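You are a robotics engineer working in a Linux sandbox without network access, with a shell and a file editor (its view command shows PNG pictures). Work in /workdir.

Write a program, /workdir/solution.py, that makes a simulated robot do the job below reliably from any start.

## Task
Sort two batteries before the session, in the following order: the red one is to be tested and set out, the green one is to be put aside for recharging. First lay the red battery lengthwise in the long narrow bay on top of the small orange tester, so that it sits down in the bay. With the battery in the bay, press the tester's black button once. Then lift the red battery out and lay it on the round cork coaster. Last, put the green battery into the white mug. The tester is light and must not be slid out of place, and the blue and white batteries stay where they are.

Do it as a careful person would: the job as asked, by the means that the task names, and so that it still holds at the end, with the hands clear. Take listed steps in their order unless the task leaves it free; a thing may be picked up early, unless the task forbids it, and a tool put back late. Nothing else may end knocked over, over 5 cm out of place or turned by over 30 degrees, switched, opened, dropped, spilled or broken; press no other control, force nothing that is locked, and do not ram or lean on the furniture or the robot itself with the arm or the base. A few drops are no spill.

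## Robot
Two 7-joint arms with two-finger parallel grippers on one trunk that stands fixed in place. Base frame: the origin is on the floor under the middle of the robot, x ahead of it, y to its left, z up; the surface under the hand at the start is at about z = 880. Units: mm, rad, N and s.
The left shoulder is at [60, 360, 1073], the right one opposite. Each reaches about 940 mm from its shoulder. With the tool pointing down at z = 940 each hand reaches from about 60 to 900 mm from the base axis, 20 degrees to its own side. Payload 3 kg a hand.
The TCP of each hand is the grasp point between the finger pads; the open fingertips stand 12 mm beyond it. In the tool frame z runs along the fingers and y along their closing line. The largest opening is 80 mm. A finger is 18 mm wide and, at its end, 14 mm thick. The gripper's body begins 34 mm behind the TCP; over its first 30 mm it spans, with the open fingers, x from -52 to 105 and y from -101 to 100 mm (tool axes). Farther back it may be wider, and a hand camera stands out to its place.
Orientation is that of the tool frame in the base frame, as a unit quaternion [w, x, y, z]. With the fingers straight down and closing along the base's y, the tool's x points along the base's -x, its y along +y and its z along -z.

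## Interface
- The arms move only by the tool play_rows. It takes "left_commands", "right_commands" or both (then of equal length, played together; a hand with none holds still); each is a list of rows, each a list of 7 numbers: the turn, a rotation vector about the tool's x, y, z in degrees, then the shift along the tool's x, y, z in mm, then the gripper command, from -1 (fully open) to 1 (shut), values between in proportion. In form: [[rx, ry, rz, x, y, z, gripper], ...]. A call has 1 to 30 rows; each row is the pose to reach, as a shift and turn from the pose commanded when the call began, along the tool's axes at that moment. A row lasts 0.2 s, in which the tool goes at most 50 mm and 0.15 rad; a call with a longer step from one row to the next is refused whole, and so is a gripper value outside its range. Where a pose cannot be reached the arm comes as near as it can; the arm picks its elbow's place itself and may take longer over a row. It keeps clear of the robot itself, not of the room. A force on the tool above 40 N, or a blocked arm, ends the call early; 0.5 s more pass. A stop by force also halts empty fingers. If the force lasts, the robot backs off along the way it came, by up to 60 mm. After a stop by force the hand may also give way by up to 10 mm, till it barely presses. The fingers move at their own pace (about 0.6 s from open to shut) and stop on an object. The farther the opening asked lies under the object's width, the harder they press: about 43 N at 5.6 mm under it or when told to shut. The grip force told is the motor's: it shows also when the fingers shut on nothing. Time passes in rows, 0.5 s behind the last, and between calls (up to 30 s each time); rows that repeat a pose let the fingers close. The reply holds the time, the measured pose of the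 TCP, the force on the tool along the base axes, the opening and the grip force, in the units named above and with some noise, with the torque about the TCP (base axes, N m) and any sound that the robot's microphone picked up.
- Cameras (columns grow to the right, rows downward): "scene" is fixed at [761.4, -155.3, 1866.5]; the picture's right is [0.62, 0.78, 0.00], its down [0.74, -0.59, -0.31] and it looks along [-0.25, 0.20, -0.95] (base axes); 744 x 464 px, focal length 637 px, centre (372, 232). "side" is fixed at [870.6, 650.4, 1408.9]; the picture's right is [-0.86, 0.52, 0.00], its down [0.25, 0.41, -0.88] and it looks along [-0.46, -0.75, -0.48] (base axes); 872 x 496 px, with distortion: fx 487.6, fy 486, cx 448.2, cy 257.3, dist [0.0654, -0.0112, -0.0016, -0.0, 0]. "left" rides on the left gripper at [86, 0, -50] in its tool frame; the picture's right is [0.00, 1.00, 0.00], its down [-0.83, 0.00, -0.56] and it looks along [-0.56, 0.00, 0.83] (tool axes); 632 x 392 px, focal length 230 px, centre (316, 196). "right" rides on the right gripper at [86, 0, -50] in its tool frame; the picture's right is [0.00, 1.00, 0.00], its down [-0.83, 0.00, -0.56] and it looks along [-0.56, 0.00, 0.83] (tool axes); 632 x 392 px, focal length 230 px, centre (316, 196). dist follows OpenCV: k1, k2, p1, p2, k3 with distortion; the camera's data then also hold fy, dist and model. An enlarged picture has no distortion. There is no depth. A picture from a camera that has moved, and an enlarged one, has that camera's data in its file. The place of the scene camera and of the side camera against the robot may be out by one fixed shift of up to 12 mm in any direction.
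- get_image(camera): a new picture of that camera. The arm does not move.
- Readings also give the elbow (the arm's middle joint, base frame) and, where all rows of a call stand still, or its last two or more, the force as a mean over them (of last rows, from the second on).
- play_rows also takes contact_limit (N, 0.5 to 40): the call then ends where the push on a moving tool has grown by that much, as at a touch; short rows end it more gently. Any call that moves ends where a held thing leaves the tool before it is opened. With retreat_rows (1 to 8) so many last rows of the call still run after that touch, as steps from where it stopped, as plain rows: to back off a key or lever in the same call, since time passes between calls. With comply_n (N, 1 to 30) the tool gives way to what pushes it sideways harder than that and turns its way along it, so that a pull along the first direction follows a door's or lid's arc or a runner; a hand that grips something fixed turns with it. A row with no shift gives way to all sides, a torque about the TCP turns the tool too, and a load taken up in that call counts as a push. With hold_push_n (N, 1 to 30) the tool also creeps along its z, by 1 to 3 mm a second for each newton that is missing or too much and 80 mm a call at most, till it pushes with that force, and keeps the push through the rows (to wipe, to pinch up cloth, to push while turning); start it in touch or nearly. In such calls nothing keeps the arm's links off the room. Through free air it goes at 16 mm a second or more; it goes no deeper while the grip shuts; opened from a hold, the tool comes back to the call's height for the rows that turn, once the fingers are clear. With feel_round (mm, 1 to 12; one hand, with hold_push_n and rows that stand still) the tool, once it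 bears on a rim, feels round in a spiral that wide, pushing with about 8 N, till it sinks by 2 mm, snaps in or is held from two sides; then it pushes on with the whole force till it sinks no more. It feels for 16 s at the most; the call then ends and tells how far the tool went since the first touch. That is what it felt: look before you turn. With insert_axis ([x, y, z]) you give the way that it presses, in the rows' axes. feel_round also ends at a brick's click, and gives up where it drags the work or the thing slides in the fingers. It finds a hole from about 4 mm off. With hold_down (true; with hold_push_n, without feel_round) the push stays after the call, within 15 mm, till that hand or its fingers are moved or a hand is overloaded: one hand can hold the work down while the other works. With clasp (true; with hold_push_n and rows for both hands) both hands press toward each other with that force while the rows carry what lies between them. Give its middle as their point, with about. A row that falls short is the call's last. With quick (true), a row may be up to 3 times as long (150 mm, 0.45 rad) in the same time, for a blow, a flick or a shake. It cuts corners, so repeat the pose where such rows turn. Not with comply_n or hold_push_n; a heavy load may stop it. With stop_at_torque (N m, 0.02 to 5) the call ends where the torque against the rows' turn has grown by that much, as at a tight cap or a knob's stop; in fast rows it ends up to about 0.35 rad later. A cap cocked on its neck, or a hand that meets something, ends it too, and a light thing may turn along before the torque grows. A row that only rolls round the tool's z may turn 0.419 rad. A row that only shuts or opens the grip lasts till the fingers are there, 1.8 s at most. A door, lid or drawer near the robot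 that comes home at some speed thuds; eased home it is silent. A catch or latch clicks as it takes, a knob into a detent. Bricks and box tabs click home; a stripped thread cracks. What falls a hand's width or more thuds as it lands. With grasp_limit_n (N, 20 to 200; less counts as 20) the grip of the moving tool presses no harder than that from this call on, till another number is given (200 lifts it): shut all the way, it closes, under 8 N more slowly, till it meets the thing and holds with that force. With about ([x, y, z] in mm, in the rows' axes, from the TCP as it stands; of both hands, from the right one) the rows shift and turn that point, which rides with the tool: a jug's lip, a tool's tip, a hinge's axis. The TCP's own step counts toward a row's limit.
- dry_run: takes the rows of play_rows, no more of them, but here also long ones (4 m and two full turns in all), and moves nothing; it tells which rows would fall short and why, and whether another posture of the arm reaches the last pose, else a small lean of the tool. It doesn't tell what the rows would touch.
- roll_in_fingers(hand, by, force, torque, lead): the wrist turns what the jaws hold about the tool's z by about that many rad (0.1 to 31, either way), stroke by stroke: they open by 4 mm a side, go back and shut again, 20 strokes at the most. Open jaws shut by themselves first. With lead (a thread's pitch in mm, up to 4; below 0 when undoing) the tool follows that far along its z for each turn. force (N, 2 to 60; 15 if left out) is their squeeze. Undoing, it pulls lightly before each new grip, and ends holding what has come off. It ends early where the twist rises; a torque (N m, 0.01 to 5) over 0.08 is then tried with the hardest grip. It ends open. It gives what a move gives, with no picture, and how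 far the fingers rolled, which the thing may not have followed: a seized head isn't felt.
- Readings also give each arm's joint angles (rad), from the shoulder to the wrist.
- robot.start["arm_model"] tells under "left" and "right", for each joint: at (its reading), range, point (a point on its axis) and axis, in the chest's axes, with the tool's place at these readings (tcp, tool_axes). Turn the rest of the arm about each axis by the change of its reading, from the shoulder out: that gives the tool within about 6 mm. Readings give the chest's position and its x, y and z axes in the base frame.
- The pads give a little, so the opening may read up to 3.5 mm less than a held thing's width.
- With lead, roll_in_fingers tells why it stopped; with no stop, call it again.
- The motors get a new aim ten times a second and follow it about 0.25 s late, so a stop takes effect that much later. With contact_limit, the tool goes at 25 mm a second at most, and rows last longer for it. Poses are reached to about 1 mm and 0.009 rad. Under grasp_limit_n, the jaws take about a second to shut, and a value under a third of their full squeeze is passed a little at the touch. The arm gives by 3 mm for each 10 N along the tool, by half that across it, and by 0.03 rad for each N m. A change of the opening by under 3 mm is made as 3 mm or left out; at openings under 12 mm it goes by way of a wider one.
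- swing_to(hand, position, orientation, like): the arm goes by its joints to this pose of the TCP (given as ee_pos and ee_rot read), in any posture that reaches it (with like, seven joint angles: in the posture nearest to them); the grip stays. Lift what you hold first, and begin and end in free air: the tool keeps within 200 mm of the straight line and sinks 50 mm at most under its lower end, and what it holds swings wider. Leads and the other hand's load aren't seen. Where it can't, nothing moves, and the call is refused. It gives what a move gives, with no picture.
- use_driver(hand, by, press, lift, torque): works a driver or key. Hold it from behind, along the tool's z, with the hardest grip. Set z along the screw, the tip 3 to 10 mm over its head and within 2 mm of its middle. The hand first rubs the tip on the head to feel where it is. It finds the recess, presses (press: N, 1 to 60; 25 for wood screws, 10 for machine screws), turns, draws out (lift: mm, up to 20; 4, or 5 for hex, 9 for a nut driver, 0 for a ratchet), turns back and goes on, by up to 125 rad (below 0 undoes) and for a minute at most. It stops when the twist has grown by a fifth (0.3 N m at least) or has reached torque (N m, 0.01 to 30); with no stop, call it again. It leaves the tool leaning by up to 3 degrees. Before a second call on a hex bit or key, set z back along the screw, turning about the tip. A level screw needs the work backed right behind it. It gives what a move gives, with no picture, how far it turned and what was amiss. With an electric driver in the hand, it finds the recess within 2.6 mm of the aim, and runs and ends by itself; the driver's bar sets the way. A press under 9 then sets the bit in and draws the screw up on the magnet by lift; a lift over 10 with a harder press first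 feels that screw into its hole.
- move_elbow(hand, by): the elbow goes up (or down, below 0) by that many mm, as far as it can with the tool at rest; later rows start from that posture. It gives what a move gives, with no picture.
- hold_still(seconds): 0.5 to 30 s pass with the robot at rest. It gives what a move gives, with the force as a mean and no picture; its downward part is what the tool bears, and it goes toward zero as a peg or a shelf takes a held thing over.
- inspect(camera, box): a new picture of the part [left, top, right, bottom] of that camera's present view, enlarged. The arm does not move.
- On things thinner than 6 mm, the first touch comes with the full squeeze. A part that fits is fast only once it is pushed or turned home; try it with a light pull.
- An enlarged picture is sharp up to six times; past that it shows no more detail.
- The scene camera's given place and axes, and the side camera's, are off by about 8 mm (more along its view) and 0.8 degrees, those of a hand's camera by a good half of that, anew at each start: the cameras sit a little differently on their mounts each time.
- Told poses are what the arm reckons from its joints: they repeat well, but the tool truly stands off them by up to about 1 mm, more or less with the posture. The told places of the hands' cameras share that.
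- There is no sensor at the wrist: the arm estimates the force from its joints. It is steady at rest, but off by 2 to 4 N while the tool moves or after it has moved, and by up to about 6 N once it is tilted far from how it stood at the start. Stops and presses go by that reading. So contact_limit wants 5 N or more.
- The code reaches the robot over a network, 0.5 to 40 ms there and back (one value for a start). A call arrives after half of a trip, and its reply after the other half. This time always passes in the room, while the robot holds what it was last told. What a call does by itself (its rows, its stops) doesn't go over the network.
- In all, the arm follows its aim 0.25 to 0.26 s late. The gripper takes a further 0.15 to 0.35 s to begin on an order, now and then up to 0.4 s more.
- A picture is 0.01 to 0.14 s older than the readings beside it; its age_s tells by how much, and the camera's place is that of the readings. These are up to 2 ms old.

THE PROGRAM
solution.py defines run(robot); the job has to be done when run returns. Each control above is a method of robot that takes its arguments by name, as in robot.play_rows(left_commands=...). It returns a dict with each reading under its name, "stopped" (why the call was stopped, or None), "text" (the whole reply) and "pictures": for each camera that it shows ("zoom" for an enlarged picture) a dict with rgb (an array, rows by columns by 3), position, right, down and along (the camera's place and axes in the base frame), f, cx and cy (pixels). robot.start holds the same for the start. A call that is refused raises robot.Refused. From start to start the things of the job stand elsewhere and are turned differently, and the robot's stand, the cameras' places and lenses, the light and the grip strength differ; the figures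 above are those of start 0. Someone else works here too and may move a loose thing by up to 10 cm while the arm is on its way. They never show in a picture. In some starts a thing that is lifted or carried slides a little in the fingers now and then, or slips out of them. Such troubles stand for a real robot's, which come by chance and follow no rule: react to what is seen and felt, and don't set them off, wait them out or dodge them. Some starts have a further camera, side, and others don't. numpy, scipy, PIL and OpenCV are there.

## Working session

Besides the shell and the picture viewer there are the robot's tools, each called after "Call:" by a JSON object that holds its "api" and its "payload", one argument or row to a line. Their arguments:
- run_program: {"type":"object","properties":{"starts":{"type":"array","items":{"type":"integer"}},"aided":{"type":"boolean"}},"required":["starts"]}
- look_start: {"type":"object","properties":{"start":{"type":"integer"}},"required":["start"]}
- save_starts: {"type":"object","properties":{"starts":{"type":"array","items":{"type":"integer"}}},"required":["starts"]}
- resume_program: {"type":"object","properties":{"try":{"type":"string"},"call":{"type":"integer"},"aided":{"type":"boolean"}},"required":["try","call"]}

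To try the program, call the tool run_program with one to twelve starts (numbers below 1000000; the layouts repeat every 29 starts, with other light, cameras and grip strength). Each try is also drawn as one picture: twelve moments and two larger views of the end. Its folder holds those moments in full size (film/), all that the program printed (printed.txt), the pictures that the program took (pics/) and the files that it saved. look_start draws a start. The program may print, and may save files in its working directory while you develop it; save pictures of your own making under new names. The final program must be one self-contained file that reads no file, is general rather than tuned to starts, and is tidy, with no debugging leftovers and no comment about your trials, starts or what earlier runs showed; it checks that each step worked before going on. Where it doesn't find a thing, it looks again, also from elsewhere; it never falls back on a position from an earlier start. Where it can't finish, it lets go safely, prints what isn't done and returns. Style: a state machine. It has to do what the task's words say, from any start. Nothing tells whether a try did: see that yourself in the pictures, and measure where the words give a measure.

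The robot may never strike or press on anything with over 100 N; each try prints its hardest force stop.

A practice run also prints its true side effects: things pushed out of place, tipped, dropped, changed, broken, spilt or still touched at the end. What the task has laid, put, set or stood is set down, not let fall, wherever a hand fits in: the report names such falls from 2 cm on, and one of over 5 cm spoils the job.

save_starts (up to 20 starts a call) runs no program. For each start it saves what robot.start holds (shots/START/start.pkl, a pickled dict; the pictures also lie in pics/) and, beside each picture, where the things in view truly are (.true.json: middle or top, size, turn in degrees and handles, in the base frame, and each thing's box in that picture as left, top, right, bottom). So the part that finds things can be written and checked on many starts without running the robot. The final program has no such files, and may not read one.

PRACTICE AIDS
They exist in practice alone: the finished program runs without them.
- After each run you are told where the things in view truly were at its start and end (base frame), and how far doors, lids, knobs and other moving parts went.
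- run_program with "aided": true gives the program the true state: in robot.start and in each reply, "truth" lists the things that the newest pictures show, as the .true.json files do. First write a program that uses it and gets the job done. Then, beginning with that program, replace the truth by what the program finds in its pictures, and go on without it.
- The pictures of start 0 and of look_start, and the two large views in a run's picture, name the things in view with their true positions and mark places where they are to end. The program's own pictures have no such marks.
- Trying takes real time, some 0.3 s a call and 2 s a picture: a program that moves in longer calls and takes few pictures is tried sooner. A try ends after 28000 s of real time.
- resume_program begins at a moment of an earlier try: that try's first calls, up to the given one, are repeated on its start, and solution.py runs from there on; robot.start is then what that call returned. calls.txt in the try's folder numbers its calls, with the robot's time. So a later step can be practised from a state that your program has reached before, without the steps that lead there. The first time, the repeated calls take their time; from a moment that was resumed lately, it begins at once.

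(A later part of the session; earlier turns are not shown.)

```bash
cd /workdir; mkdir -p dev; cat > dev/summ.py <<'E'
import pickle,json,glob,sys
for s in range(40):
    try: d=pickle.load(open(f'shots/{s}/start.pkl','rb'))
    except: continue
    th={}
    for f in glob.glob(f'shots/{s}/pics/*.true.json'):
        for t in json.load(open(f))['things']:
            th[(t['name'],tuple(t.get('centre',t.get('top'))))]=t
    print(s,list(d['pictures']),d['left_ee_pos'],d['right_ee_pos'],d['chest position'], 'scene',d['pictures']['scene']['position'],d['pictures']['scene']['f'],d['pictures']['left']['f'],d['pictures']['left']['rgb'].shape)
    for k,t in sorted(th.items()):
        print('    ',k[0][:22].ljust(22),k[1],t.get('size'),t.get('yaw'),t.get('foot_top_z'))
E
python3 dev/summ.py
```

```text
0 ['scene', 'right', 'left', 'side'] [495.9, 169.7, 1277.3] [546.1, -213.0, 1223.6] [-0.0, 0.1, 1073.0] scene [ 761.4 -155.3 1866.5] 637.4 229.8 (392, 632, 3)
     battery test button    (664.0, -89.0, 906.0) None None None
     battery tester         (680.0, -73.0, 892.0) [100.0, 75.0, 24.0] -90.0 [880.0, 904.0]
     battery tester's bay   (680.0, -43.0, 896.0) [16.0, 53.0] -90.0 None
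     coaster                (634.0, 214.0, 883.0) [100.0, 100.0, 6.0] 177.0 [880.0, 886.0]
     mug                    (578.0, -248.0, 927.0) [116.0, 78.0, 95.0] 74.0 [880.0, 975.0]
     rechargeable battery   (571.0, -71.0, 887.0) [14.0, 50.0, 14.0] 141.0 [880.0, 894.0]
     rechargeable battery   (734.0, 198.0, 887.0) [14.0, 50.0, 14.0] 93.0 [880.0, 894.0]
1 ['scene', 'right', 'left', 'side'] [461.9, 149.3, 1277.2] [563.9, -208.5, 1213.8] [0.1, -0.3, 1073.1] scene [ 777.2   52.7 1944.5] 573.9 229.8 (392, 632, 3)
     battery test button    (614.0, 102.0, 906.0) None None None
     battery tester         (630.0, 118.0, 892.0) [100.0, 75.0, 24.0] -90.0 [880.0, 904.0]
     battery tester's bay   (630.0, 148.0, 896.0) [16.0, 53.0] -90.0 None
     coaster                (705.0, 260.0, 883.0) [100.0, 100.0, 6.0] -163.0 [880.0, 886.0]
     desk recorder          (904.0, -203.0, 899.0) [170.0, 158.0, 38.0] -96.0 [880.0, 918.0]
     memory card            (829.0, -356.0, 902.0) [24.0, 2.0, 32.0] -76.0 [886.0, 918.0]
     mug                    (693.0, -300.0, 927.0) [116.0, 78.0, 95.0] 50.0 [880.0, 975.0]
     rechargeable battery   (526.0, -266.0, 887.0) [14.0, 50.0, 14.0] -37.0 [880.0, 894.0]
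     rechargeable battery   (749.0, 31.0, 887.0) [14.0, 50.0, 14.0] 156.0 [880.0, 894.0]
     recorder power switch  (840.0, -256.0, 923.0) None None None
     recorder's grey button (853.0, -187.0, 920.0) None None None
     recorder's red button  (858.0, -142.0, 920.0) None None None
2 ['scene', 'right', 'left', 'side'] [562.4, 250.6, 1251.7] [523.6, -202.2, 1245.3] [-0.0, -0.1, 1073.1] scene [ 791.4  299.4 2302. ] 637.4 229.8 (392, 632, 3)
     battery test button    (565.0, 14.0, 906.0) None None None
     battery tester         (581.0, 30.0, 892.0) [100.0, 75.0, 24.0] -90.0 [880.0, 904.0]
     battery tester's bay   (581.0, 60.0, 896.0) [16.0, 53.0] -90.0 None
     coaster                (625.0, 431.0, 883.0) [100.0, 100.0, 6.0] 161.0 [880.0, 886.0]
     crumpled lyric sheet   (799.0, 320.0, 902.0) [59.0, 57.0, 45.0] 0.0 [880.0, 925.0]
     mug                    (734.0, -235.0, 927.0) [116.0, 78.0, 95.0] -125.0 [880.0, 975.0]
     rechargeable battery   (526.0, -205.0, 887.0) [14.0, 50.0, 14.0] 159.0 [880.0, 894.0]
     rechargeable battery   (625.0, 213.0, 887.0) [14.0, 50.0, 14.0] -3.0 [880.0, 894.0]
3 ['scene', 'right', 'left', 'side'] [548.6, 242.0, 1288.7] [531.8, -283.8, 1227.6] [0.0, -0.1, 1072.9] scene [ 687.    -2.8 1913.5] 637.4 229.8 (392, 632, 3)
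     battery test button    (614.0, -27.0, 906.0) None None None
     battery tester         (630.0, -11.0, 892.0) [100.0, 75.0, 24.0] -90.0 [880.0, 904.0]
     battery tester's bay   (630.0, 19.0, 896.0) [16.0, 53.0] -90.0 None
     coaster                (658.0, 233.0, 883.0) [100.0, 100.0, 6.0] -70.0 [880.0, 886.0]
     mug                    (739.0, -274.0, 927.0) [116.0, 78.0, 95.0] -10.0 [880.0, 975.0]
     rechargeable battery   (532.0, -258.0, 887.0) [14.0, 50.0, 14.0] 175.0 [880.0, 894.0]
     rechargeable battery   (661.0, 82.0, 887.0) [14.0, 50.0, 14.0] 137.0 [880.0, 894.0]
     recorder power switch  (840.0, -306.0, 923.0) None None None
     recorder's grey button (853.0, -237.0, 920.0) None None None
4 ['scene', 'right', 'left', 'side'] [512.7, 119.1, 1280.3] [500.8, -208.8, 1243.4] [-0.2, 0.1, 1073.0] scene [ 580.3 -417.2 1976. ] 405.1 229.8 (392, 632, 3)
     battery test button    (561.0, 14.0, 906.0) None None None
     battery tester         (577.0, 30.0, 892.0) [100.0, 75.0, 24.0] -90.0 [880.0, 904.0]
     battery tester's bay   (577.0, 60.0, 896.0) [16.0, 53.0] -90.0 None
     coaster                (762.0, 162.0, 883.0) [100.0, 100.0, 6.0] -88.0 [880.0, 886.0]
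     mug                    (586.0, -494.0, 927.0) [116.0, 78.0, 95.0] -88.0 [880.0, 975.0]
     rechargeable battery   (502.0, -327.0, 887.0) [14.0, 50.0, 14.0] -141.0 [880.0, 894.0]
     rechargeable battery   (552.0, 299.0, 887.0) [14.0, 50.0, 14.0] -178.0 [880.0, 894.0]
5 ['scene', 'right', 'left', 'side'] [620.8, 165.7, 1199.1] [551.2, -249.3, 1196.3] [-0.1, -0.0, 1073.0] scene [ 711.8 -305.1 1906.1] 472.8 229.8 (392, 632, 3)
     battery test button    (614.0, -52.0, 906.0) None None None
     battery tester         (630.0, -36.0, 892.0) [100.0, 75.0, 24.0] -90.0 [880.0, 904.0]
     battery tester's bay   (630.0, -6.0, 896.0) [16.0, 53.0] -90.0 None
     coaster                (531.0, 182.0, 883.0) [100.0, 100.0, 6.0] -73.0 [880.0, 886.0]
     crumpled lyric sheet   (799.0, 320.0, 902.0) [59.0, 57.0, 45.0] 0.0 [880.0, 925.0]
     desk recorder          (904.0, -253.0, 899.0) [170.0, 158.0, 38.0] -96.0 [880.0, 918.0]
     memory card            (829.0, -406.0, 902.0) [24.0, 2.0, 32.0] -76.0 [886.0, 918.0]
     metronome              (850.0, -10.0, 895.0) [135.0, 85.0, 30.0] -83.0 [880.0, 910.0]
     metronome switch       (836.0, -58.0, 915.0) None None None
     mug                    (657.0, -420.0, 927.0) [116.0, 78.0, 95.0] -142.0 [880.0, 975.0]
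     rechargeable battery   (585.0, -141.0, 887.0) [14.0, 50.0, 14.0] 12.0 [880.0, 894.0]
     rechargeable battery   (709.0, 79.0, 887.0) [14.0, 50.0, 14.0] -29.0 [880.0, 894.0]
     recorder power switch  (840.0, -306.0, 923.0) None None None
     recorder's grey button (853.0, -237.0, 920.0) None None None
     recorder's red button  (858.0, -192.0, 920.0) None None None
     tempo knob             (838.0, -7.0, 917.0) None None None
6 ['scene', 'right', 'left', 'side'] [556.9, 128.2, 1257.2] [546.0, -304.6, 1235.9] [-0.0, 0.1, 1072.8] scene [ 792.3 -261.8 1966. ] 637.4 229.8 (392, 632, 3)
     battery test button    (614.0, -150.0, 906.0) None None None
     battery tester         (630.0, -134.0, 892.0) [100.0, 75.0, 24.0] -90.0 [880.0, 904.0]
     battery tester's bay   (630.0, -104.0, 896.0) [16.0, 53.0] -90.0 None
     coaster                (662.0, 242.0, 883.0) [100.0, 100.0, 6.0] -5.0 [880.0, 886.0]
     mug                    (722.0, -269.0, 927.0) [116.0, 78.0, 95.0] -84.0 [880.0, 975.0]
     rechargeable battery   (520.0, -509.0, 887.0) [14.0, 50.0, 14.0] -65.0 [880.0, 894.0]
     rechargeable battery   (711.0, 72.0, 887.0) [14.0, 50.0, 14.0] -85.0 [880.0, 894.0]
     recorder power switch  (840.0, -356.0, 923.0) None None None
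     recorder's grey button (853.0, -287.0, 920.0) None None None
     recorder's red button  (858.0, -242.0, 920.0) None None None
7 ['scene', 'right', 'left', 'side'] [550.9, 172.3, 1282.0] [494.3, -236.7, 1262.5] [-0.0, -0.0, 1073.0] scene [ 734.6 -195.1 1951.8] 537.9 229.8 (392, 632, 3)
     battery test button    (664.0, -5.0, 906.0) None None None
     battery tester         (680.0, 11.0, 892.0) [100.0, 75.0, 24.0] -90.0 [880.0, 904.0]
     battery tester's bay   (680.0, 41.0, 896.0) [16.0, 53.0] -90.0 None
     coaster                (705.0, 314.0, 883.0) [100.0, 100.0, 6.0] -79.0 [880.0, 886.0]
     mug                    (753.0, -284.0, 927.0) [116.0, 78.0, 95.0] 129.0 [880.0, 975.0]
     rechargeable battery   (584.0, -362.0, 887.0) [14.0, 50.0, 14.0] 19.0 [880.0, 894.0]
     rechargeable battery   (664.0, 138.0, 887.0) [14.0, 50.0, 14.0] 161.0 [880.0, 894.0]
8 ['scene', 'right', 'left', 'side'] [516.5, 177.3, 1273.5] [505.4, -177.1, 1214.9] [0.0, 0.0, 1073.1] scene [ 699.6 -148.1 2003.9] 591.7 229.8 (392, 632, 3)
     battery test button    (633.0, 14.0, 906.0) None None None
     battery tester         (649.0, 30.0, 892.0) [100.0, 75.0, 24.0] -90.0 [880.0, 904.0]
     battery tester's bay   (649.0, 60.0, 896.0) [16.0, 53.0] -90.0 None
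     coaster                (677.0, 335.0, 883.0) [100.0, 100.0, 6.0] -26.0 [880.0, 886.0]
     mug                    (737.0, -378.0, 927.0) [116.0, 78.0, 95.0] -67.0 [880.0, 975.0]
     rechargeable battery   (551.0, -208.0, 887.0) [14.0, 50.0, 14.0] -76.0 [880.0, 894.0]
     rechargeable battery   (768.0, 180.0, 887.0) [14.0, 50.0, 14.0] -163.0 [880.0, 894.0]
9 ['scene', 'right', 'left', 'side'] [623.4, 286.5, 1234.9] [464.7, -245.5, 1267.1] [-0.1, -0.2, 1073.0] scene [ 811.   -94.5 1958.3] 637.4 229.8 (392, 632, 3)
     battery test button    (614.0, -48.0, 906.0) None None None
     battery tester's bay   (630.0, -2.0, 896.0) [16.0, 53.0] -90.0 None
     coaster                (685.0, 281.0, 883.0) [100.0, 100.0, 6.0] -175.0 [880.0, 886.0]
     crumpled lyric sheet   (799.0, 320.0, 902.0) [59.0, 57.0, 45.0] 0.0 [880.0, 925.0]
     mug                    (591.0, -254.0, 927.0) [116.0, 78.0, 95.0] 2.0 [880.0, 975.0]
     rechargeable battery   (624.0, -402.0, 887.0) [14.0, 50.0, 14.0] -22.0 [880.0, 894.0]
     rechargeable battery   (707.0, 166.0, 887.0) [14.0, 50.0, 14.0] -23.0 [880.0, 894.0]
10 ['scene', 'right', 'left', 'side'] [555.9, 290.5, 1253.2] [456.0, -165.3, 1250.5] [0.0, 0.0, 1073.0] scene [ 434.4   37.8 1942.9] 637.4 229.8 (392, 632, 3)
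     battery test button    (664.0, -14.0, 906.0) None None None
     battery tester's bay   (680.0, 32.0, 896.0) [16.0, 53.0] -90.0 None
     coaster                (783.0, 265.0, 883.0) [100.0, 100.0, 6.0] -101.0 [880.0, 886.0]
     mug                    (781.0, -139.0, 927.0) [116.0, 78.0, 95.0] 4.0 [880.0, 975.0]
     rechargeable battery   (734.0, -318.0, 887.0) [14.0, 50.0, 14.0] 71.0 [880.0, 894.0]
     rechargeable battery   (774.0, 111.0, 887.0) [14.0, 50.0, 14.0] 40.0 [880.0, 894.0]
11 ['scene', 'right', 'left', 'side'] [542.7, 224.6, 1266.1] [562.9, -296.1, 1256.9] [-0.1, 0.1, 1073.0] scene [ 496.3  -62.2 1883.2] 637.4 229.8 (392, 632, 3)
     battery test button    (614.0, -62.0, 906.0) None None None
     battery tester         (630.0, -46.0, 892.0) [100.0, 75.0, 24.0] -90.0 [880.0, 904.0]
     battery tester's bay   (630.0, -16.0, 896.0) [16.0, 53.0] -90.0 None
     coaster                (626.0, 179.0, 883.0) [100.0, 100.0, 6.0] 75.0 [880.0, 886.0]
     mug                    (710.0, -238.0, 927.0) [116.0, 78.0, 95.0] -75.0 [880.0, 975.0]
     rechargeable battery   (533.0, -77.0, 887.0) [14.0, 50.0, 14.0] -29.0 [880.0, 894.0]
     rechargeable battery   (710.0, -8.0, 887.0) [14.0, 50.0, 14.0] 170.0 [880.0, 894.0]
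     recorder power switch  (840.0, -306.0, 923.0) None None None
     recorder's grey button (853.0, -237.0, 920.0) None None None
12 ['scene', 'right', 'left', 'side'] [475.4, 99.7, 1292.5] [520.2, -331.5, 1219.8] [0.2, 0.1, 1073.1] scene [ 659.7 -602.1 2229. ] 634.9 229.8 (392, 632, 3)
     battery test button    (614.0, -98.0, 906.0) None None None
     battery tester         (630.0, -82.0, 892.0) [100.0, 75.0, 24.0] -90.0 [880.0, 904.0]
     battery tester's bay   (630.0, -52.0, 896.0) [16.0, 53.0] -90.0 None
     coaster                (596.0, 80.0, 883.0) [100.0, 100.0, 6.0] 36.0 [880.0, 886.0]
     mug                    (625.0, -520.0, 927.0) [116.0, 78.0, 95.0] 169.0 [880.0, 975.0]
     rechargeable battery   (581.0, -245.0, 887.0) [14.0, 50.0, 14.0] 45.0 [880.0, 894.0]
     rechargeable battery   (772.0, -7.0, 887.0) [14.0, 50.0, 14.0] -18.0 [880.0, 894.0]
     recorder power switch  (840.0, -356.0, 923.0) None None None
13 ['scene', 'right', 'left', 'side'] [466.0, 246.7, 1238.1] [515.4, -262.5, 1214.3] [-0.1, -0.0, 1073.0] scene [ 755.1  184.3 1897.3] 513.0 229.8 (392, 632, 3)
     battery test button    (614.0, -47.0, 906.0) None None None
     battery tester         (630.0, -31.0, 892.0) [100.0, 75.0, 24.0] -90.0 [880.0, 904.0]
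     battery tester's bay   (630.0, -1.0, 896.0) [16.0, 53.0] -90.0 None
     coaster                (526.0, 305.0, 883.0) [100.0, 100.0, 6.0] -10.0 [880.0, 886.0]
     mug                    (695.0, -312.0, 927.0) [116.0, 78.0, 95.0] 133.0 [880.0, 975.0]
     rechargeable battery   (530.0, -225.0, 887.0) [14.0, 50.0, 14.0] -33.0 [880.0, 894.0]
     rechargeable battery   (662.0, 295.0, 887.0) [14.0, 50.0, 14.0] 76.0 [880.0, 894.0]
     recorder power switch  (840.0, -306.0, 923.0) None None None
     recorder's grey button (853.0, -237.0, 920.0) None None None
14 ['scene', 'right', 'left', 'side'] [648.6, 181.6, 1225.0] [457.0, -285.9, 1239.5] [-0.0, 0.2, 1073.0] scene [ 594.5 -315.6 1960.1] 416.6 229.8 (392, 632, 3)
     battery test button    (614.0, -129.0, 906.0) None None None
     battery tester         (630.0, -113.0, 892.0) [100.0, 75.0, 24.0] -90.0 [880.0, 904.0]
     battery tester's bay   (630.0, -83.0, 896.0) [16.0, 53.0] -90.0 None
     coaster                (621.0, 200.0, 883.0) [100.0, 100.0, 6.0] -40.0 [880.0, 886.0]
     crumpled lyric sheet   (799.0, 320.0, 902.0) [59.0, 57.0, 45.0] 0.0 [880.0, 925.0]
     metronome              (850.0, -10.0, 895.0) [135.0, 85.0, 30.0] -83.0 [880.0, 910.0]
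     metronome switch       (836.0, -58.0, 915.0) None None None
     mug                    (667.0, -434.0, 927.0) [116.0, 78.0, 95.0] 70.0 [880.0, 975.0]
     rechargeable battery   (569.0, -384.0, 887.0) [14.0, 50.0, 14.0] -166.0 [880.0, 894.0]
     rechargeable battery   (676.0, 5.0, 887.0) [14.0, 50.0, 14.0] 46.0 [880.0, 894.0]
     tempo knob             (838.0, -7.0, 917.0) None None None
15 ['scene', 'right', 'left', 'side'] [595.0, 106.0, 1189.5] [492.0, -351.0, 1254.0] [-0.1, 0.1, 1072.9] scene [ 760.3 -239.5 1901. ] 637.4 229.8 (392, 632, 3)
     battery test button    (614.0, -104.0, 906.0) None None None
     battery tester         (630.0, -88.0, 892.0) [100.0, 75.0, 24.0] -90.0 [880.0, 904.0]
     battery tester's bay   (630.0, -58.0, 896.0) [16.0, 53.0] -90.0 None
     coaster                (709.0, 113.0, 883.0) [100.0, 100.0, 6.0] 120.0 [880.0, 886.0]
     crumpled lyric sheet   (799.0, 320.0, 902.0) [59.0, 57.0, 45.0] 0.0 [880.0, 925.0]
     metronome              (850.0, -10.0, 895.0) [135.0, 85.0, 30.0] -83.0 [880.0, 910.0]
     metronome switch       (836.0, -58.0, 915.0) None None None
     mug                    (637.0, -387.0, 927.0) [116.0, 78.0, 95.0] 83.0 [880.0, 975.0]
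     rechargeable battery   (508.0, -246.0, 887.0) [14.0, 50.0, 14.0] 86.0 [880.0, 894.0]
     rechargeable battery   (614.0, 202.0, 887.0) [14.0, 50.0, 14.0] -8.0 [880.0, 894.0]
     tempo knob             (838.0, -7.0, 917.0) None None None
16 ['scene', 'right', 'left', 'side'] [614.9, 183.6, 1269.7] [567.7, -199.9, 1187.1] [0.2, 0.2, 1073.0] scene [ 803.8 -142.1 1952.7] 620.0 229.8 (392, 632, 3)
     battery test button    (614.0, -24.0, 906.0) None None None
     battery tester         (630.0, -8.0, 892.0) [100.0, 75.0, 24.0] -90.0 [880.0, 904.0]
     battery tester's bay   (630.0, 22.0, 896.0) [16.0, 53.0] -90.0 None
     coaster                (619.0, 142.0, 883.0) [100.0, 100.0, 6.0] 30.0 [880.0, 886.0]
     crumpled lyric sheet   (799.0, 320.0, 902.0) [59.0, 57.0, 45.0] 0.0 [880.0, 925.0]
     desk recorder          (904.0, -253.0, 899.0) [170.0, 158.0, 38.0] -96.0 [880.0, 918.0]
< truncated lines 168-252 >
....0, 467.0, 883.0) [100.0, 100.0, 6.0] -87.0 [880.0, 886.0]
     mug                    (564.0, -435.0, 927.0) [116.0, 78.0, 95.0] -157.0 [880.0, 975.0]
     rechargeable battery   (503.0, -119.0, 887.0) [14.0, 50.0, 14.0] -122.0 [880.0, 894.0]
     rechargeable battery   (674.0, 286.0, 887.0) [14.0, 50.0, 14.0] -146.0 [880.0, 894.0]
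24 ['scene', 'right', 'left', 'side'] [497.0, 147.0, 1222.7] [595.8, -273.4, 1224.3] [-0.1, 0.1, 1073.0] scene [ 839.2 -292.2 1985.6] 606.9 229.8 (392, 632, 3)
     battery test button    (666.0, -36.0, 906.0) None None None
     battery tester         (682.0, -20.0, 892.0) [100.0, 75.0, 24.0] -90.0 [880.0, 904.0]
     battery tester's bay   (682.0, 10.0, 896.0) [16.0, 53.0] -90.0 None
     coaster                (686.0, 348.0, 883.0) [100.0, 100.0, 6.0] 6.0 [880.0, 886.0]
     desk recorder          (904.0, -303.0, 899.0) [170.0, 158.0, 38.0] -96.0 [880.0, 918.0]
     memory card            (829.0, -456.0, 902.0) [24.0, 2.0, 32.0] -76.0 [886.0, 918.0]
     metronome switch       (836.0, -108.0, 915.0) None None None
     mug                    (652.0, -453.0, 927.0) [116.0, 78.0, 95.0] 148.0 [880.0, 975.0]
     rechargeable battery   (611.0, -180.0, 887.0) [14.0, 50.0, 14.0] -55.0 [880.0, 894.0]
     rechargeable battery   (680.0, 112.0, 887.0) [14.0, 50.0, 14.0] 122.0 [880.0, 894.0]
     recorder power switch  (840.0, -356.0, 923.0) None None None
     recorder's grey button (853.0, -287.0, 920.0) None None None
     recorder's red button  (858.0, -242.0, 920.0) None None None
     tempo knob             (838.0, -57.0, 917.0) None None None
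25 ['scene', 'right', 'left', 'side'] [563.5, 193.5, 1257.8] [590.1, -343.2, 1293.8] [-0.1, 0.0, 1073.1] scene [ 710.   250.  1955.2] 412.0 229.8 (392, 632, 3)
     battery test button    (664.0, -64.0, 906.0) None None None
     battery tester's bay   (680.0, -18.0, 896.0) [16.0, 53.0] -90.0 None
     coaster                (630.0, 339.0, 883.0) [100.0, 100.0, 6.0] 25.0 [880.0, 886.0]
     mug                    (703.0, -371.0, 927.0) [116.0, 78.0, 95.0] 72.0 [880.0, 975.0]
     rechargeable battery   (589.0, -315.0, 887.0) [14.0, 50.0, 14.0] -90.0 [880.0, 894.0]
     rechargeable battery   (796.0, -38.0, 887.0) [14.0, 50.0, 14.0] 114.0 [880.0, 894.0]
26 ['scene', 'right', 'left', 'side'] [519.8, 265.2, 1209.1] [514.7, -218.0, 1241.8] [0.1, 0.2, 1073.2] scene [ 822.3  -57.9 1931.8] 637.4 229.8 (392, 632, 3)
     battery test button    (679.0, 64.0, 906.0) None None None
     battery tester         (695.0, 80.0, 892.0) [100.0, 75.0, 24.0] -90.0 [880.0, 904.0]
     battery tester's bay   (695.0, 110.0, 896.0) [16.0, 53.0] -90.0 None
     coaster                (832.0, 177.0, 883.0) [100.0, 100.0, 6.0] -92.0 [880.0, 886.0]
     crumpled lyric sheet   (799.0, 370.0, 902.0) [59.0, 57.0, 45.0] 0.0 [880.0, 925.0]
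     mug                    (577.0, -240.0, 927.0) [116.0, 78.0, 95.0] 44.0 [880.0, 975.0]
     rechargeable battery   (685.0, -160.0, 887.0) [14.0, 50.0, 14.0] 53.0 [880.0, 894.0]
     rechargeable battery   (705.0, 355.0, 887.0) [14.0, 50.0, 14.0] -98.0 [880.0, 894.0]
27 ['scene', 'right', 'left', 'side'] [602.5, 345.6, 1280.6] [560.1, -194.6, 1233.1] [0.1, -0.1, 1073.0] scene [ 642.4 -272.3 1894.2] 575.9 229.8 (392, 632, 3)
     battery test button    (614.0, 55.0, 906.0) None None None
     battery tester         (630.0, 71.0, 892.0) [100.0, 75.0, 24.0] -90.0 [880.0, 904.0]
     battery tester's bay   (630.0, 101.0, 896.0) [16.0, 53.0] -90.0 None
     coaster                (632.0, 301.0, 883.0) [100.0, 100.0, 6.0] 79.0 [880.0, 886.0]
     crumpled lyric sheet   (799.0, 320.0, 902.0) [59.0, 57.0, 45.0] 0.0 [880.0, 925.0]
     metronome switch       (836.0, -58.0, 915.0) None None None
     mug                    (585.0, -272.0, 927.0) [116.0, 78.0, 95.0] -171.0 [880.0, 975.0]
     rechargeable battery   (592.0, -69.0, 887.0) [14.0, 50.0, 14.0] 8.0 [880.0, 894.0]
     rechargeable battery   (650.0, 175.0, 887.0) [14.0, 50.0, 14.0] 25.0 [880.0, 894.0]
     recorder power switch  (840.0, -306.0, 923.0) None None None
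     recorder's grey button (853.0, -237.0, 920.0) None None None
     recorder's red button  (858.0, -192.0, 920.0) None None None
28 ['scene', 'right', 'left', 'side'] [542.1, 56.3, 1243.3] [508.3, -398.6, 1254.2] [-0.1, -0.1, 1073.0] scene [ 798.2 -155.5 1996.7] 589.5 229.8 (392, 632, 3)
     battery test button    (614.0, -146.0, 906.0) None None None
     battery tester         (630.0, -130.0, 892.0) [100.0, 75.0, 24.0] -90.0 [880.0, 904.0]
     battery tester's bay   (630.0, -100.0, 896.0) [16.0, 53.0] -90.0 None
     coaster                (528.0, 205.0, 883.0) [100.0, 100.0, 6.0] 159.0 [880.0, 886.0]
     mug                    (706.0, -579.0, 927.0) [116.0, 78.0, 95.0] 21.0 [880.0, 975.0]
     rechargeable battery   (643.0, -374.0, 887.0) [14.0, 50.0, 14.0] 144.0 [880.0, 894.0]
     rechargeable battery   (706.0, 6.0, 887.0) [14.0, 50.0, 14.0] 137.0 [880.0, 894.0]
     tempo knob             (838.0, -7.0, 917.0) None None None
29 ['scene', 'right', 'left', 'side'] [540.4, 273.4, 1272.1] [464.4, -220.4, 1209.5] [-0.1, -0.0, 1073.0] scene [ 832.3   76.3 1845.2] 637.4 229.8 (392, 632, 3)
     battery test button    (664.0, -89.0, 906.0) None None None
     battery tester         (680.0, -73.0, 892.0) [100.0, 75.0, 24.0] -90.0 [880.0, 904.0]
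     battery tester's bay   (680.0, -43.0, 896.0) [16.0, 53.0] -90.0 None
     coaster                (634.0, 214.0, 883.0) [100.0, 100.0, 6.0] 177.0 [880.0, 886.0]
     mug                    (578.0, -248.0, 927.0) [116.0, 78.0, 95.0] 74.0 [880.0, 975.0]
     rechargeable battery   (571.0, -71.0, 887.0) [14.0, 50.0, 14.0] 141.0 [880.0, 894.0]
     rechargeable battery   (734.0, 198.0, 887.0) [14.0, 50.0, 14.0] 93.0 [880.0, 894.0]
30 ['scene', 'right', 'left', 'side'] [462.0, 147.4, 1276.5] [586.3, -296.8, 1222.9] [-0.1, -0.0, 1073.1] scene [ 608.4 -187.5 1957.1] 460.8 229.8 (392, 632, 3)
     battery test button    (614.0, 102.0, 906.0) None None None
     battery tester         (630.0, 118.0, 892.0) [100.0, 75.0, 24.0] -90.0 [880.0, 904.0]
     battery tester's bay   (630.0, 148.0, 896.0) [16.0, 53.0] -90.0 None
     card stand             (840.0, -400.0, 889.0) [135.0, 45.0, 18.0] -76.0 [880.0, 898.0]
     coaster                (705.0, 260.0, 883.0) [100.0, 100.0, 6.0] -163.0 [880.0, 886.0]
     desk recorder          (904.0, -203.0, 899.0) [170.0, 158.0, 38.0] -96.0 [880.0, 918.0]
     memory card            (829.0, -356.0, 902.0) [24.0, 2.0, 32.0] -76.0 [886.0, 918.0]
     memory card            (840.0, -400.0, 902.0) [24.0, 2.0, 32.0] -76.0 [886.0, 918.0]
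     memory card            (851.0, -444.0, 902.0) [24.0, 2.0, 32.0] -76.0 [886.0, 918.0]
     mug                    (693.0, -300.0, 927.0) [116.0, 78.0, 95.0] 50.0 [880.0, 975.0]
     rechargeable battery   (526.0, -266.0, 887.0) [14.0, 50.0, 14.0] -37.0 [880.0, 894.0]
     rechargeable battery   (749.0, 31.0, 887.0) [14.0, 50.0, 14.0] 156.0 [880.0, 894.0]
     recorder power switch  (840.0, -256.0, 923.0) None None None
     recorder's grey button (853.0, -187.0, 920.0) None None None
     recorder's red button  (858.0, -142.0, 920.0) None None None
31 ['scene', 'right', 'left', 'side'] [502.7, 210.2, 1256.5] [513.9, -161.6, 1205.5] [-0.1, 0.2, 1072.8] scene [ 828.3  389.6 2275.3] 637.4 229.8 (392, 632, 3)
     battery test button    (565.0, 14.0, 906.0) None None None
     battery tester         (581.0, 30.0, 892.0) [100.0, 75.0, 24.0] -90.0 [880.0, 904.0]
     battery tester's bay   (581.0, 60.0, 896.0) [16.0, 53.0] -90.0 None
     coaster                (625.0, 431.0, 883.0) [100.0, 100.0, 6.0] 161.0 [880.0, 886.0]
     metronome switch       (836.0, -58.0, 915.0) None None None
     mug                    (734.0, -235.0, 927.0) [116.0, 78.0, 95.0] -125.0 [880.0, 975.0]
     rechargeable battery   (526.0, -205.0, 887.0) [14.0, 50.0, 14.0] 159.0 [880.0, 894.0]
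     rechargeable battery   (625.0, 213.0, 887.0) [14.0, 50.0, 14.0] -3.0 [880.0, 894.0]
     recorder's grey button (853.0, -237.0, 920.0) None None None
     recorder's red button  (858.0, -192.0, 920.0) None None None
32 ['scene', 'right', 'left', 'side'] [515.6, 159.1, 1272.2] [589.1, -287.5, 1233.5] [0.0, 0.0, 1073.0] scene [ 903.2   -3.7 1855.5] 637.4 229.8 (392, 632, 3)
     battery test button    (614.0, -27.0, 906.0) None None None
     battery tester         (630.0, -11.0, 892.0) [100.0, 75.0, 24.0] -90.0 [880.0, 904.0]
     battery tester's bay   (630.0, 19.0, 896.0) [16.0, 53.0] -90.0 None
     coaster                (658.0, 233.0, 883.0) [100.0, 100.0, 6.0] -70.0 [880.0, 886.0]
     desk recorder          (904.0, -253.0, 899.0) [170.0, 158.0, 38.0] -96.0 [880.0, 918.0]
     memory card            (829.0, -406.0, 902.0) [24.0, 2.0, 32.0] -76.0 [886.0, 918.0]
     memory card            (840.0, -450.0, 902.0) [24.0, 2.0, 32.0] -76.0 [886.0, 918.0]
     mug                    (739.0, -274.0, 927.0) [116.0, 78.0, 95.0] -10.0 [880.0, 975.0]
     rechargeable battery   (532.0, -258.0, 887.0) [14.0, 50.0, 14.0] 175.0 [880.0, 894.0]
     rechargeable battery   (661.0, 82.0, 887.0) [14.0, 50.0, 14.0] 137.0 [880.0, 894.0]
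     recorder power switch  (840.0, -306.0, 923.0) None None None
     recorder's grey button (853.0, -237.0, 920.0) None None None
     recorder's red button  (858.0, -192.0, 920.0) None None None
33 ['scene', 'right', 'left', 'side'] [535.9, 163.4, 1246.2] [480.2, -292.3, 1263.3] [-0.0, 0.1, 1073.0] scene [ 676.5 -142.4 2018.8] 629.7 229.8 (392, 632, 3)
     battery test button    (561.0, 14.0, 906.0) None None None
     battery tester         (577.0, 30.0, 892.0) [100.0, 75.0, 24.0] -90.0 [880.0, 904.0]
     battery tester's bay   (577.0, 60.0, 896.0) [16.0, 53.0] -90.0 None
     coaster                (762.0, 162.0, 883.0) [100.0, 100.0, 6.0] -88.0 [880.0, 886.0]
     mug                    (586.0, -494.0, 927.0) [116.0, 78.0, 95.0] -88.0 [880.0, 975.0]
     rechargeable battery   (502.0, -327.0, 887.0) [14.0, 50.0, 14.0] -141.0 [880.0, 894.0]
     rechargeable battery   (552.0, 299.0, 887.0) [14.0, 50.0, 14.0] -178.0 [880.0, 894.0]
34 ['scene', 'right', 'left', 'side'] [620.8, 243.6, 1263.0] [529.7, -287.3, 1215.9] [0.2, 0.1, 1072.9] scene [ 579.  -136.9 1948.7] 600.2 229.8 (392, 632, 3)
     battery test button    (614.0, -52.0, 906.0) None None None
     battery tester         (630.0, -36.0, 892.0) [100.0, 75.0, 24.0] -90.0 [880.0, 904.0]
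     battery tester's bay   (630.0, -6.0, 896.0) [16.0, 53.0] -90.0 None
     coaster                (531.0, 182.0, 883.0) [100.0, 100.0, 6.0] -73.0 [880.0, 886.0]
     crumpled lyric sheet   (799.0, 320.0, 902.0) [59.0, 57.0, 45.0] 0.0 [880.0, 925.0]
     memory card            (829.0, -406.0, 902.0) [24.0, 2.0, 32.0] -76.0 [886.0, 918.0]
     mug                    (657.0, -420.0, 927.0) [116.0, 78.0, 95.0] -142.0 [880.0, 975.0]
     rechargeable battery   (585.0, -141.0, 887.0) [14.0, 50.0, 14.0] 12.0 [880.0, 894.0]
     rechargeable battery   (709.0, 79.0, 887.0) [14.0, 50.0, 14.0] -29.0 [880.0, 894.0]
     recorder power switch  (840.0, -306.0, 923.0) None None None
     recorder's grey button (853.0, -237.0, 920.0) None None None
35 ['scene', 'right', 'left', 'side'] [541.6, 110.2, 1273.9] [579.2, -343.6, 1273.0] [-0.1, -0.1, 1073.0] scene [ 798.1   66.  1958.2] 637.4 229.8 (392, 632, 3)
     battery test button    (614.0, -150.0, 906.0) None None None
     battery tester         (630.0, -134.0, 892.0) [100.0, 75.0, 24.0] -90.0 [880.0, 904.0]
     battery tester's bay   (630.0, -104.0, 896.0) [16.0, 53.0] -90.0 None
     coaster                (662.0, 242.0, 883.0) [100.0, 100.0, 6.0] -5.0 [880.0, 886.0]
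     mug                    (722.0, -269.0, 927.0) [116.0, 78.0, 95.0] -84.0 [880.0, 975.0]
     rechargeable battery   (520.0, -509.0, 887.0) [14.0, 50.0, 14.0] -65.0 [880.0, 894.0]
     rechargeable battery   (711.0, 72.0, 887.0) [14.0, 50.0, 14.0] -85.0 [880.0, 894.0]
     recorder power switch  (840.0, -356.0, 923.0) None None None
36 ['scene', 'right', 'left', 'side'] [478.5, 190.9, 1221.9] [544.7, -220.2, 1230.4] [-0.1, -0.2, 1073.0] scene [ 968.5   50.4 2277.3] 637.4 229.8 (392, 632, 3)
     battery test button    (664.0, -5.0, 906.0) None None None
     battery tester         (680.0, 11.0, 892.0) [100.0, 75.0, 24.0] -90.0 [880.0, 904.0]
     battery tester's bay   (680.0, 41.0, 896.0) [16.0, 53.0] -90.0 None
     coaster                (705.0, 314.0, 883.0) [100.0, 100.0, 6.0] -79.0 [880.0, 886.0]
     mug                    (753.0, -284.0, 927.0) [116.0, 78.0, 95.0] 129.0 [880.0, 975.0]
     rechargeable battery   (584.0, -362.0, 887.0) [14.0, 50.0, 14.0] 19.0 [880.0, 894.0]
     rechargeable battery   (664.0, 138.0, 887.0) [14.0, 50.0, 14.0] 161.0 [880.0, 894.0]
37 ['scene', 'right', 'left', 'side'] [508.3, 249.2, 1272.2] [509.5, -230.9, 1219.3] [-0.0, 0.1, 1072.9] scene [ 622.3 -240.2 1992.4] 440.7 229.8 (392, 632, 3)
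     battery test button    (633.0, 14.0, 906.0) None None None
     battery tester         (649.0, 30.0, 892.0) [100.0, 75.0, 24.0] -90.0 [880.0, 904.0]
     battery tester's bay   (649.0, 60.0, 896.0) [16.0, 53.0] -90.0 None
     coaster                (677.0, 335.0, 883.0) [100.0, 100.0, 6.0] -26.0 [880.0, 886.0]
     mug                    (737.0, -378.0, 927.0) [116.0, 78.0, 95.0] -67.0 [880.0, 975.0]
     rechargeable battery   (551.0, -208.0, 887.0) [14.0, 50.0, 14.0] -76.0 [880.0, 894.0]
     rechargeable battery   (768.0, 180.0, 887.0) [14.0, 50.0, 14.0] -163.0 [880.0, 894.0]
38 ['scene', 'right', 'left', 'side'] [600.5, 271.3, 1198.6] [501.6, -195.9, 1237.8] [-0.1, -0.1, 1073.1] scene [ 791.8  -43.1 1965.7] 637.4 229.8 (392, 632, 3)
     battery test button    (614.0, -48.0, 906.0) None None None
     battery tester         (630.0, -32.0, 892.0) [100.0, 75.0, 24.0] -90.0 [880.0, 904.0]
     battery tester's bay   (630.0, -2.0, 896.0) [16.0, 53.0] -90.0 None
     coaster                (685.0, 281.0, 883.0) [100.0, 100.0, 6.0] -175.0 [880.0, 886.0]
     crumpled lyric sheet   (799.0, 320.0, 902.0) [59.0, 57.0, 45.0] 0.0 [880.0, 925.0]
     mug                    (591.0, -254.0, 927.0) [116.0, 78.0, 95.0] 2.0 [880.0, 975.0]
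     rechargeable battery   (624.0, -402.0, 887.0) [14.0, 50.0, 14.0] -22.0 [880.0, 894.0]
     rechargeable battery   (707.0, 166.0, 887.0) [14.0, 50.0, 14.0] -23.0 [880.0, 894.0]
39 ['scene', 'right', 'left', 'side'] [483.7, 238.9, 1233.1] [459.5, -259.7, 1226.6] [-0.0, -0.0, 1073.0] scene [ 765.3 -201.2 1932.1] 539.8 229.8 (392, 632, 3)
     battery test button    (664.0, -14.0, 906.0) None None None
     battery tester's bay   (680.0, 32.0, 896.0) [16.0, 53.0] -90.0 None
     coaster                (783.0, 265.0, 883.0) [100.0, 100.0, 6.0] -101.0 [880.0, 886.0]
     mug                    (781.0, -139.0, 927.0) [116.0, 78.0, 95.0] 4.0 [880.0, 975.0]
     rechargeable battery   (734.0, -318.0, 887.0) [14.0, 50.0, 14.0] 71.0 [880.0, 894.0]
     rechargeable battery   (774.0, 111.0, 887.0) [14.0, 50.0, 14.0] 40.0 [880.0, 894.0]
```

```bash
cd /workdir; cat > dev/summ.py <<'E'
import pickle,json,glob,sys,numpy as np
for s in range(29):
    th={}
    for ss in (s,s+29):
      for f in glob.glob(f'shots/{ss}/pics/*.true.json'):
        for t in json.load(open(f))['things']:
            th[(t['name'],tuple(t.get('centre',t.get('top'))))]=t
    o=[]
    for k,t in sorted(th.items()):
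        if k[0] in("battery tester's bay",'coaster','mug','rechargeable battery'):
            o.append(f"{k[0].split()[-1][:4]} {int(k[1][0])},{int(k[1][1])},{int(k[1][2])} y{int(t['yaw'])}")
    print(s,' | '.join(o))
E
python3 dev/summ.py
python3 - <<'E'
from PIL import Image
import pickle,numpy as np
for cam,name in (('scene','a'),('left','b')):
    ims=[Image.fromarray(pickle.load(open(f'/workdir/shots/{s}/start.pkl','rb'))['pictures'][cam]['rgb']) for s in range(1,10)]
    w,h=ims[0].size
    M=Image.new('RGB',(w*3,h*3))
    for i,im in enumerate(ims): M.paste(im,((i%3)*w,(i//3)*h))
    M.save(f'/workdir/dev/m_{name}.png')
E
```

```text
0 bay 680,-43,896 y-90 | coas 634,214,883 y177 | mug 578,-248,927 y74 | batt 571,-71,887 y141 | batt 734,198,887 y93
1 bay 630,148,896 y-90 | coas 705,260,883 y-163 | mug 693,-300,927 y50 | batt 526,-266,887 y-37 | batt 749,31,887 y156
2 bay 581,60,896 y-90 | coas 625,431,883 y161 | mug 734,-235,927 y-125 | batt 526,-205,887 y159 | batt 625,213,887 y-3
3 bay 630,19,896 y-90 | coas 658,233,883 y-70 | mug 739,-274,927 y-10 | batt 532,-258,887 y175 | batt 661,82,887 y137
4 bay 577,60,896 y-90 | coas 762,162,883 y-88 | mug 586,-494,927 y-88 | batt 502,-327,887 y-141 | batt 552,299,887 y-178
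5 bay 630,-6,896 y-90 | coas 531,182,883 y-73 | mug 657,-420,927 y-142 | batt 585,-141,887 y12 | batt 709,79,887 y-29
6 bay 630,-104,896 y-90 | coas 662,242,883 y-5 | mug 722,-269,927 y-84 | batt 520,-509,887 y-65 | batt 711,72,887 y-85
7 bay 680,41,896 y-90 | coas 705,314,883 y-79 | mug 753,-284,927 y129 | batt 584,-362,887 y19 | batt 664,138,887 y161
8 bay 649,60,896 y-90 | coas 677,335,883 y-26 | mug 737,-378,927 y-67 | batt 551,-208,887 y-76 | batt 768,180,887 y-163
9 bay 630,-2,896 y-90 | coas 685,281,883 y-175 | mug 591,-254,927 y2 | batt 624,-402,887 y-22 | batt 707,166,887 y-23
10 bay 680,32,896 y-90 | coas 783,265,883 y-101 | mug 781,-139,927 y4 | batt 734,-318,887 y71 | batt 774,111,887 y40
11 bay 630,-16,896 y-90 | coas 626,179,883 y75 | mug 710,-238,927 y-75 | batt 533,-77,887 y-29 | batt 710,-8,887 y170
12 bay 630,-52,896 y-90 | coas 596,80,883 y36 | mug 625,-520,927 y169 | batt 581,-245,887 y45 | batt 772,-7,887 y-18
13 bay 630,-1,896 y-90 | coas 526,305,883 y-10 | mug 695,-312,927 y133 | batt 530,-225,887 y-33 | batt 662,295,887 y76
14 bay 630,-83,896 y-90 | coas 621,200,883 y-40 | mug 667,-434,927 y70 | batt 569,-384,887 y-166 | batt 676,5,887 y46
15 bay 630,-58,896 y-90 | coas 709,113,883 y120 | mug 637,-387,927 y83 | batt 508,-246,887 y86 | batt 614,202,887 y-8
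16 bay 630,22,896 y-90 | coas 619,142,883 y30 | mug 599,-389,927 y77 | batt 509,-74,887 y62 | batt 714,292,887 y-12
17 bay 630,43,896 y-90 | coas 802,139,883 y94 | mug 679,-406,927 y-162 | batt 541,-169,887 y-80 | batt 750,-56,887 y-63
18 bay 698,60,896 y-90 | coas 609,302,883 y-85 | mug 652,-376,927 y150 | batt 714,-164,887 y-18 | batt 761,176,887 y-160
19 bay 583,60,896 y-90 | coas 540,453,883 y-46 | mug 706,-399,927 y-63 | batt 684,-185,887 y160 | batt 704,228,887 y134
20 bay 563,60,896 y-90 | coas 607,418,883 y42 | mug 629,-288,927 y84 | batt 566,-138,887 y-91 | batt 664,308,887 y-161
21 bay 558,10,896 y-90 | coas 578,416,883 y172 | mug 538,-256,927 y-174 | batt 520,-340,887 y117 | batt 712,98,887 y-16
22 bay 680,-80,896 y-90 | coas 757,51,883 y-25 | mug 733,-512,927 y142 | batt 578,-485,887 y157 | batt 677,152,887 y-109
23 bay 551,60,896 y-90 | coas 544,467,883 y-87 | mug 564,-435,927 y-157 | batt 503,-119,887 y-122 | batt 674,286,887 y-146
24 bay 682,10,896 y-90 | coas 686,348,883 y6 | mug 652,-453,927 y148 | batt 611,-180,887 y-55 | batt 680,112,887 y122
25 bay 680,-18,896 y-90 | coas 630,339,883 y25 | mug 703,-371,927 y72 | batt 589,-315,887 y-90 | batt 796,-38,887 y114
26 bay 695,110,896 y-90 | coas 832,177,883 y-92 | mug 577,-240,927 y44 | batt 685,-160,887 y53 | batt 705,355,887 y-98
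27 bay 630,101,896 y-90 | coas 632,301,883 y79 | mug 585,-272,927 y-171 | batt 592,-69,887 y8 | batt 650,175,887 y25
28 bay 630,-100,896 y-90 | coas 528,205,883 y159 | mug 706,-579,927 y21 | batt 643,-374,887 y144 | batt 706,6,887 y137
```

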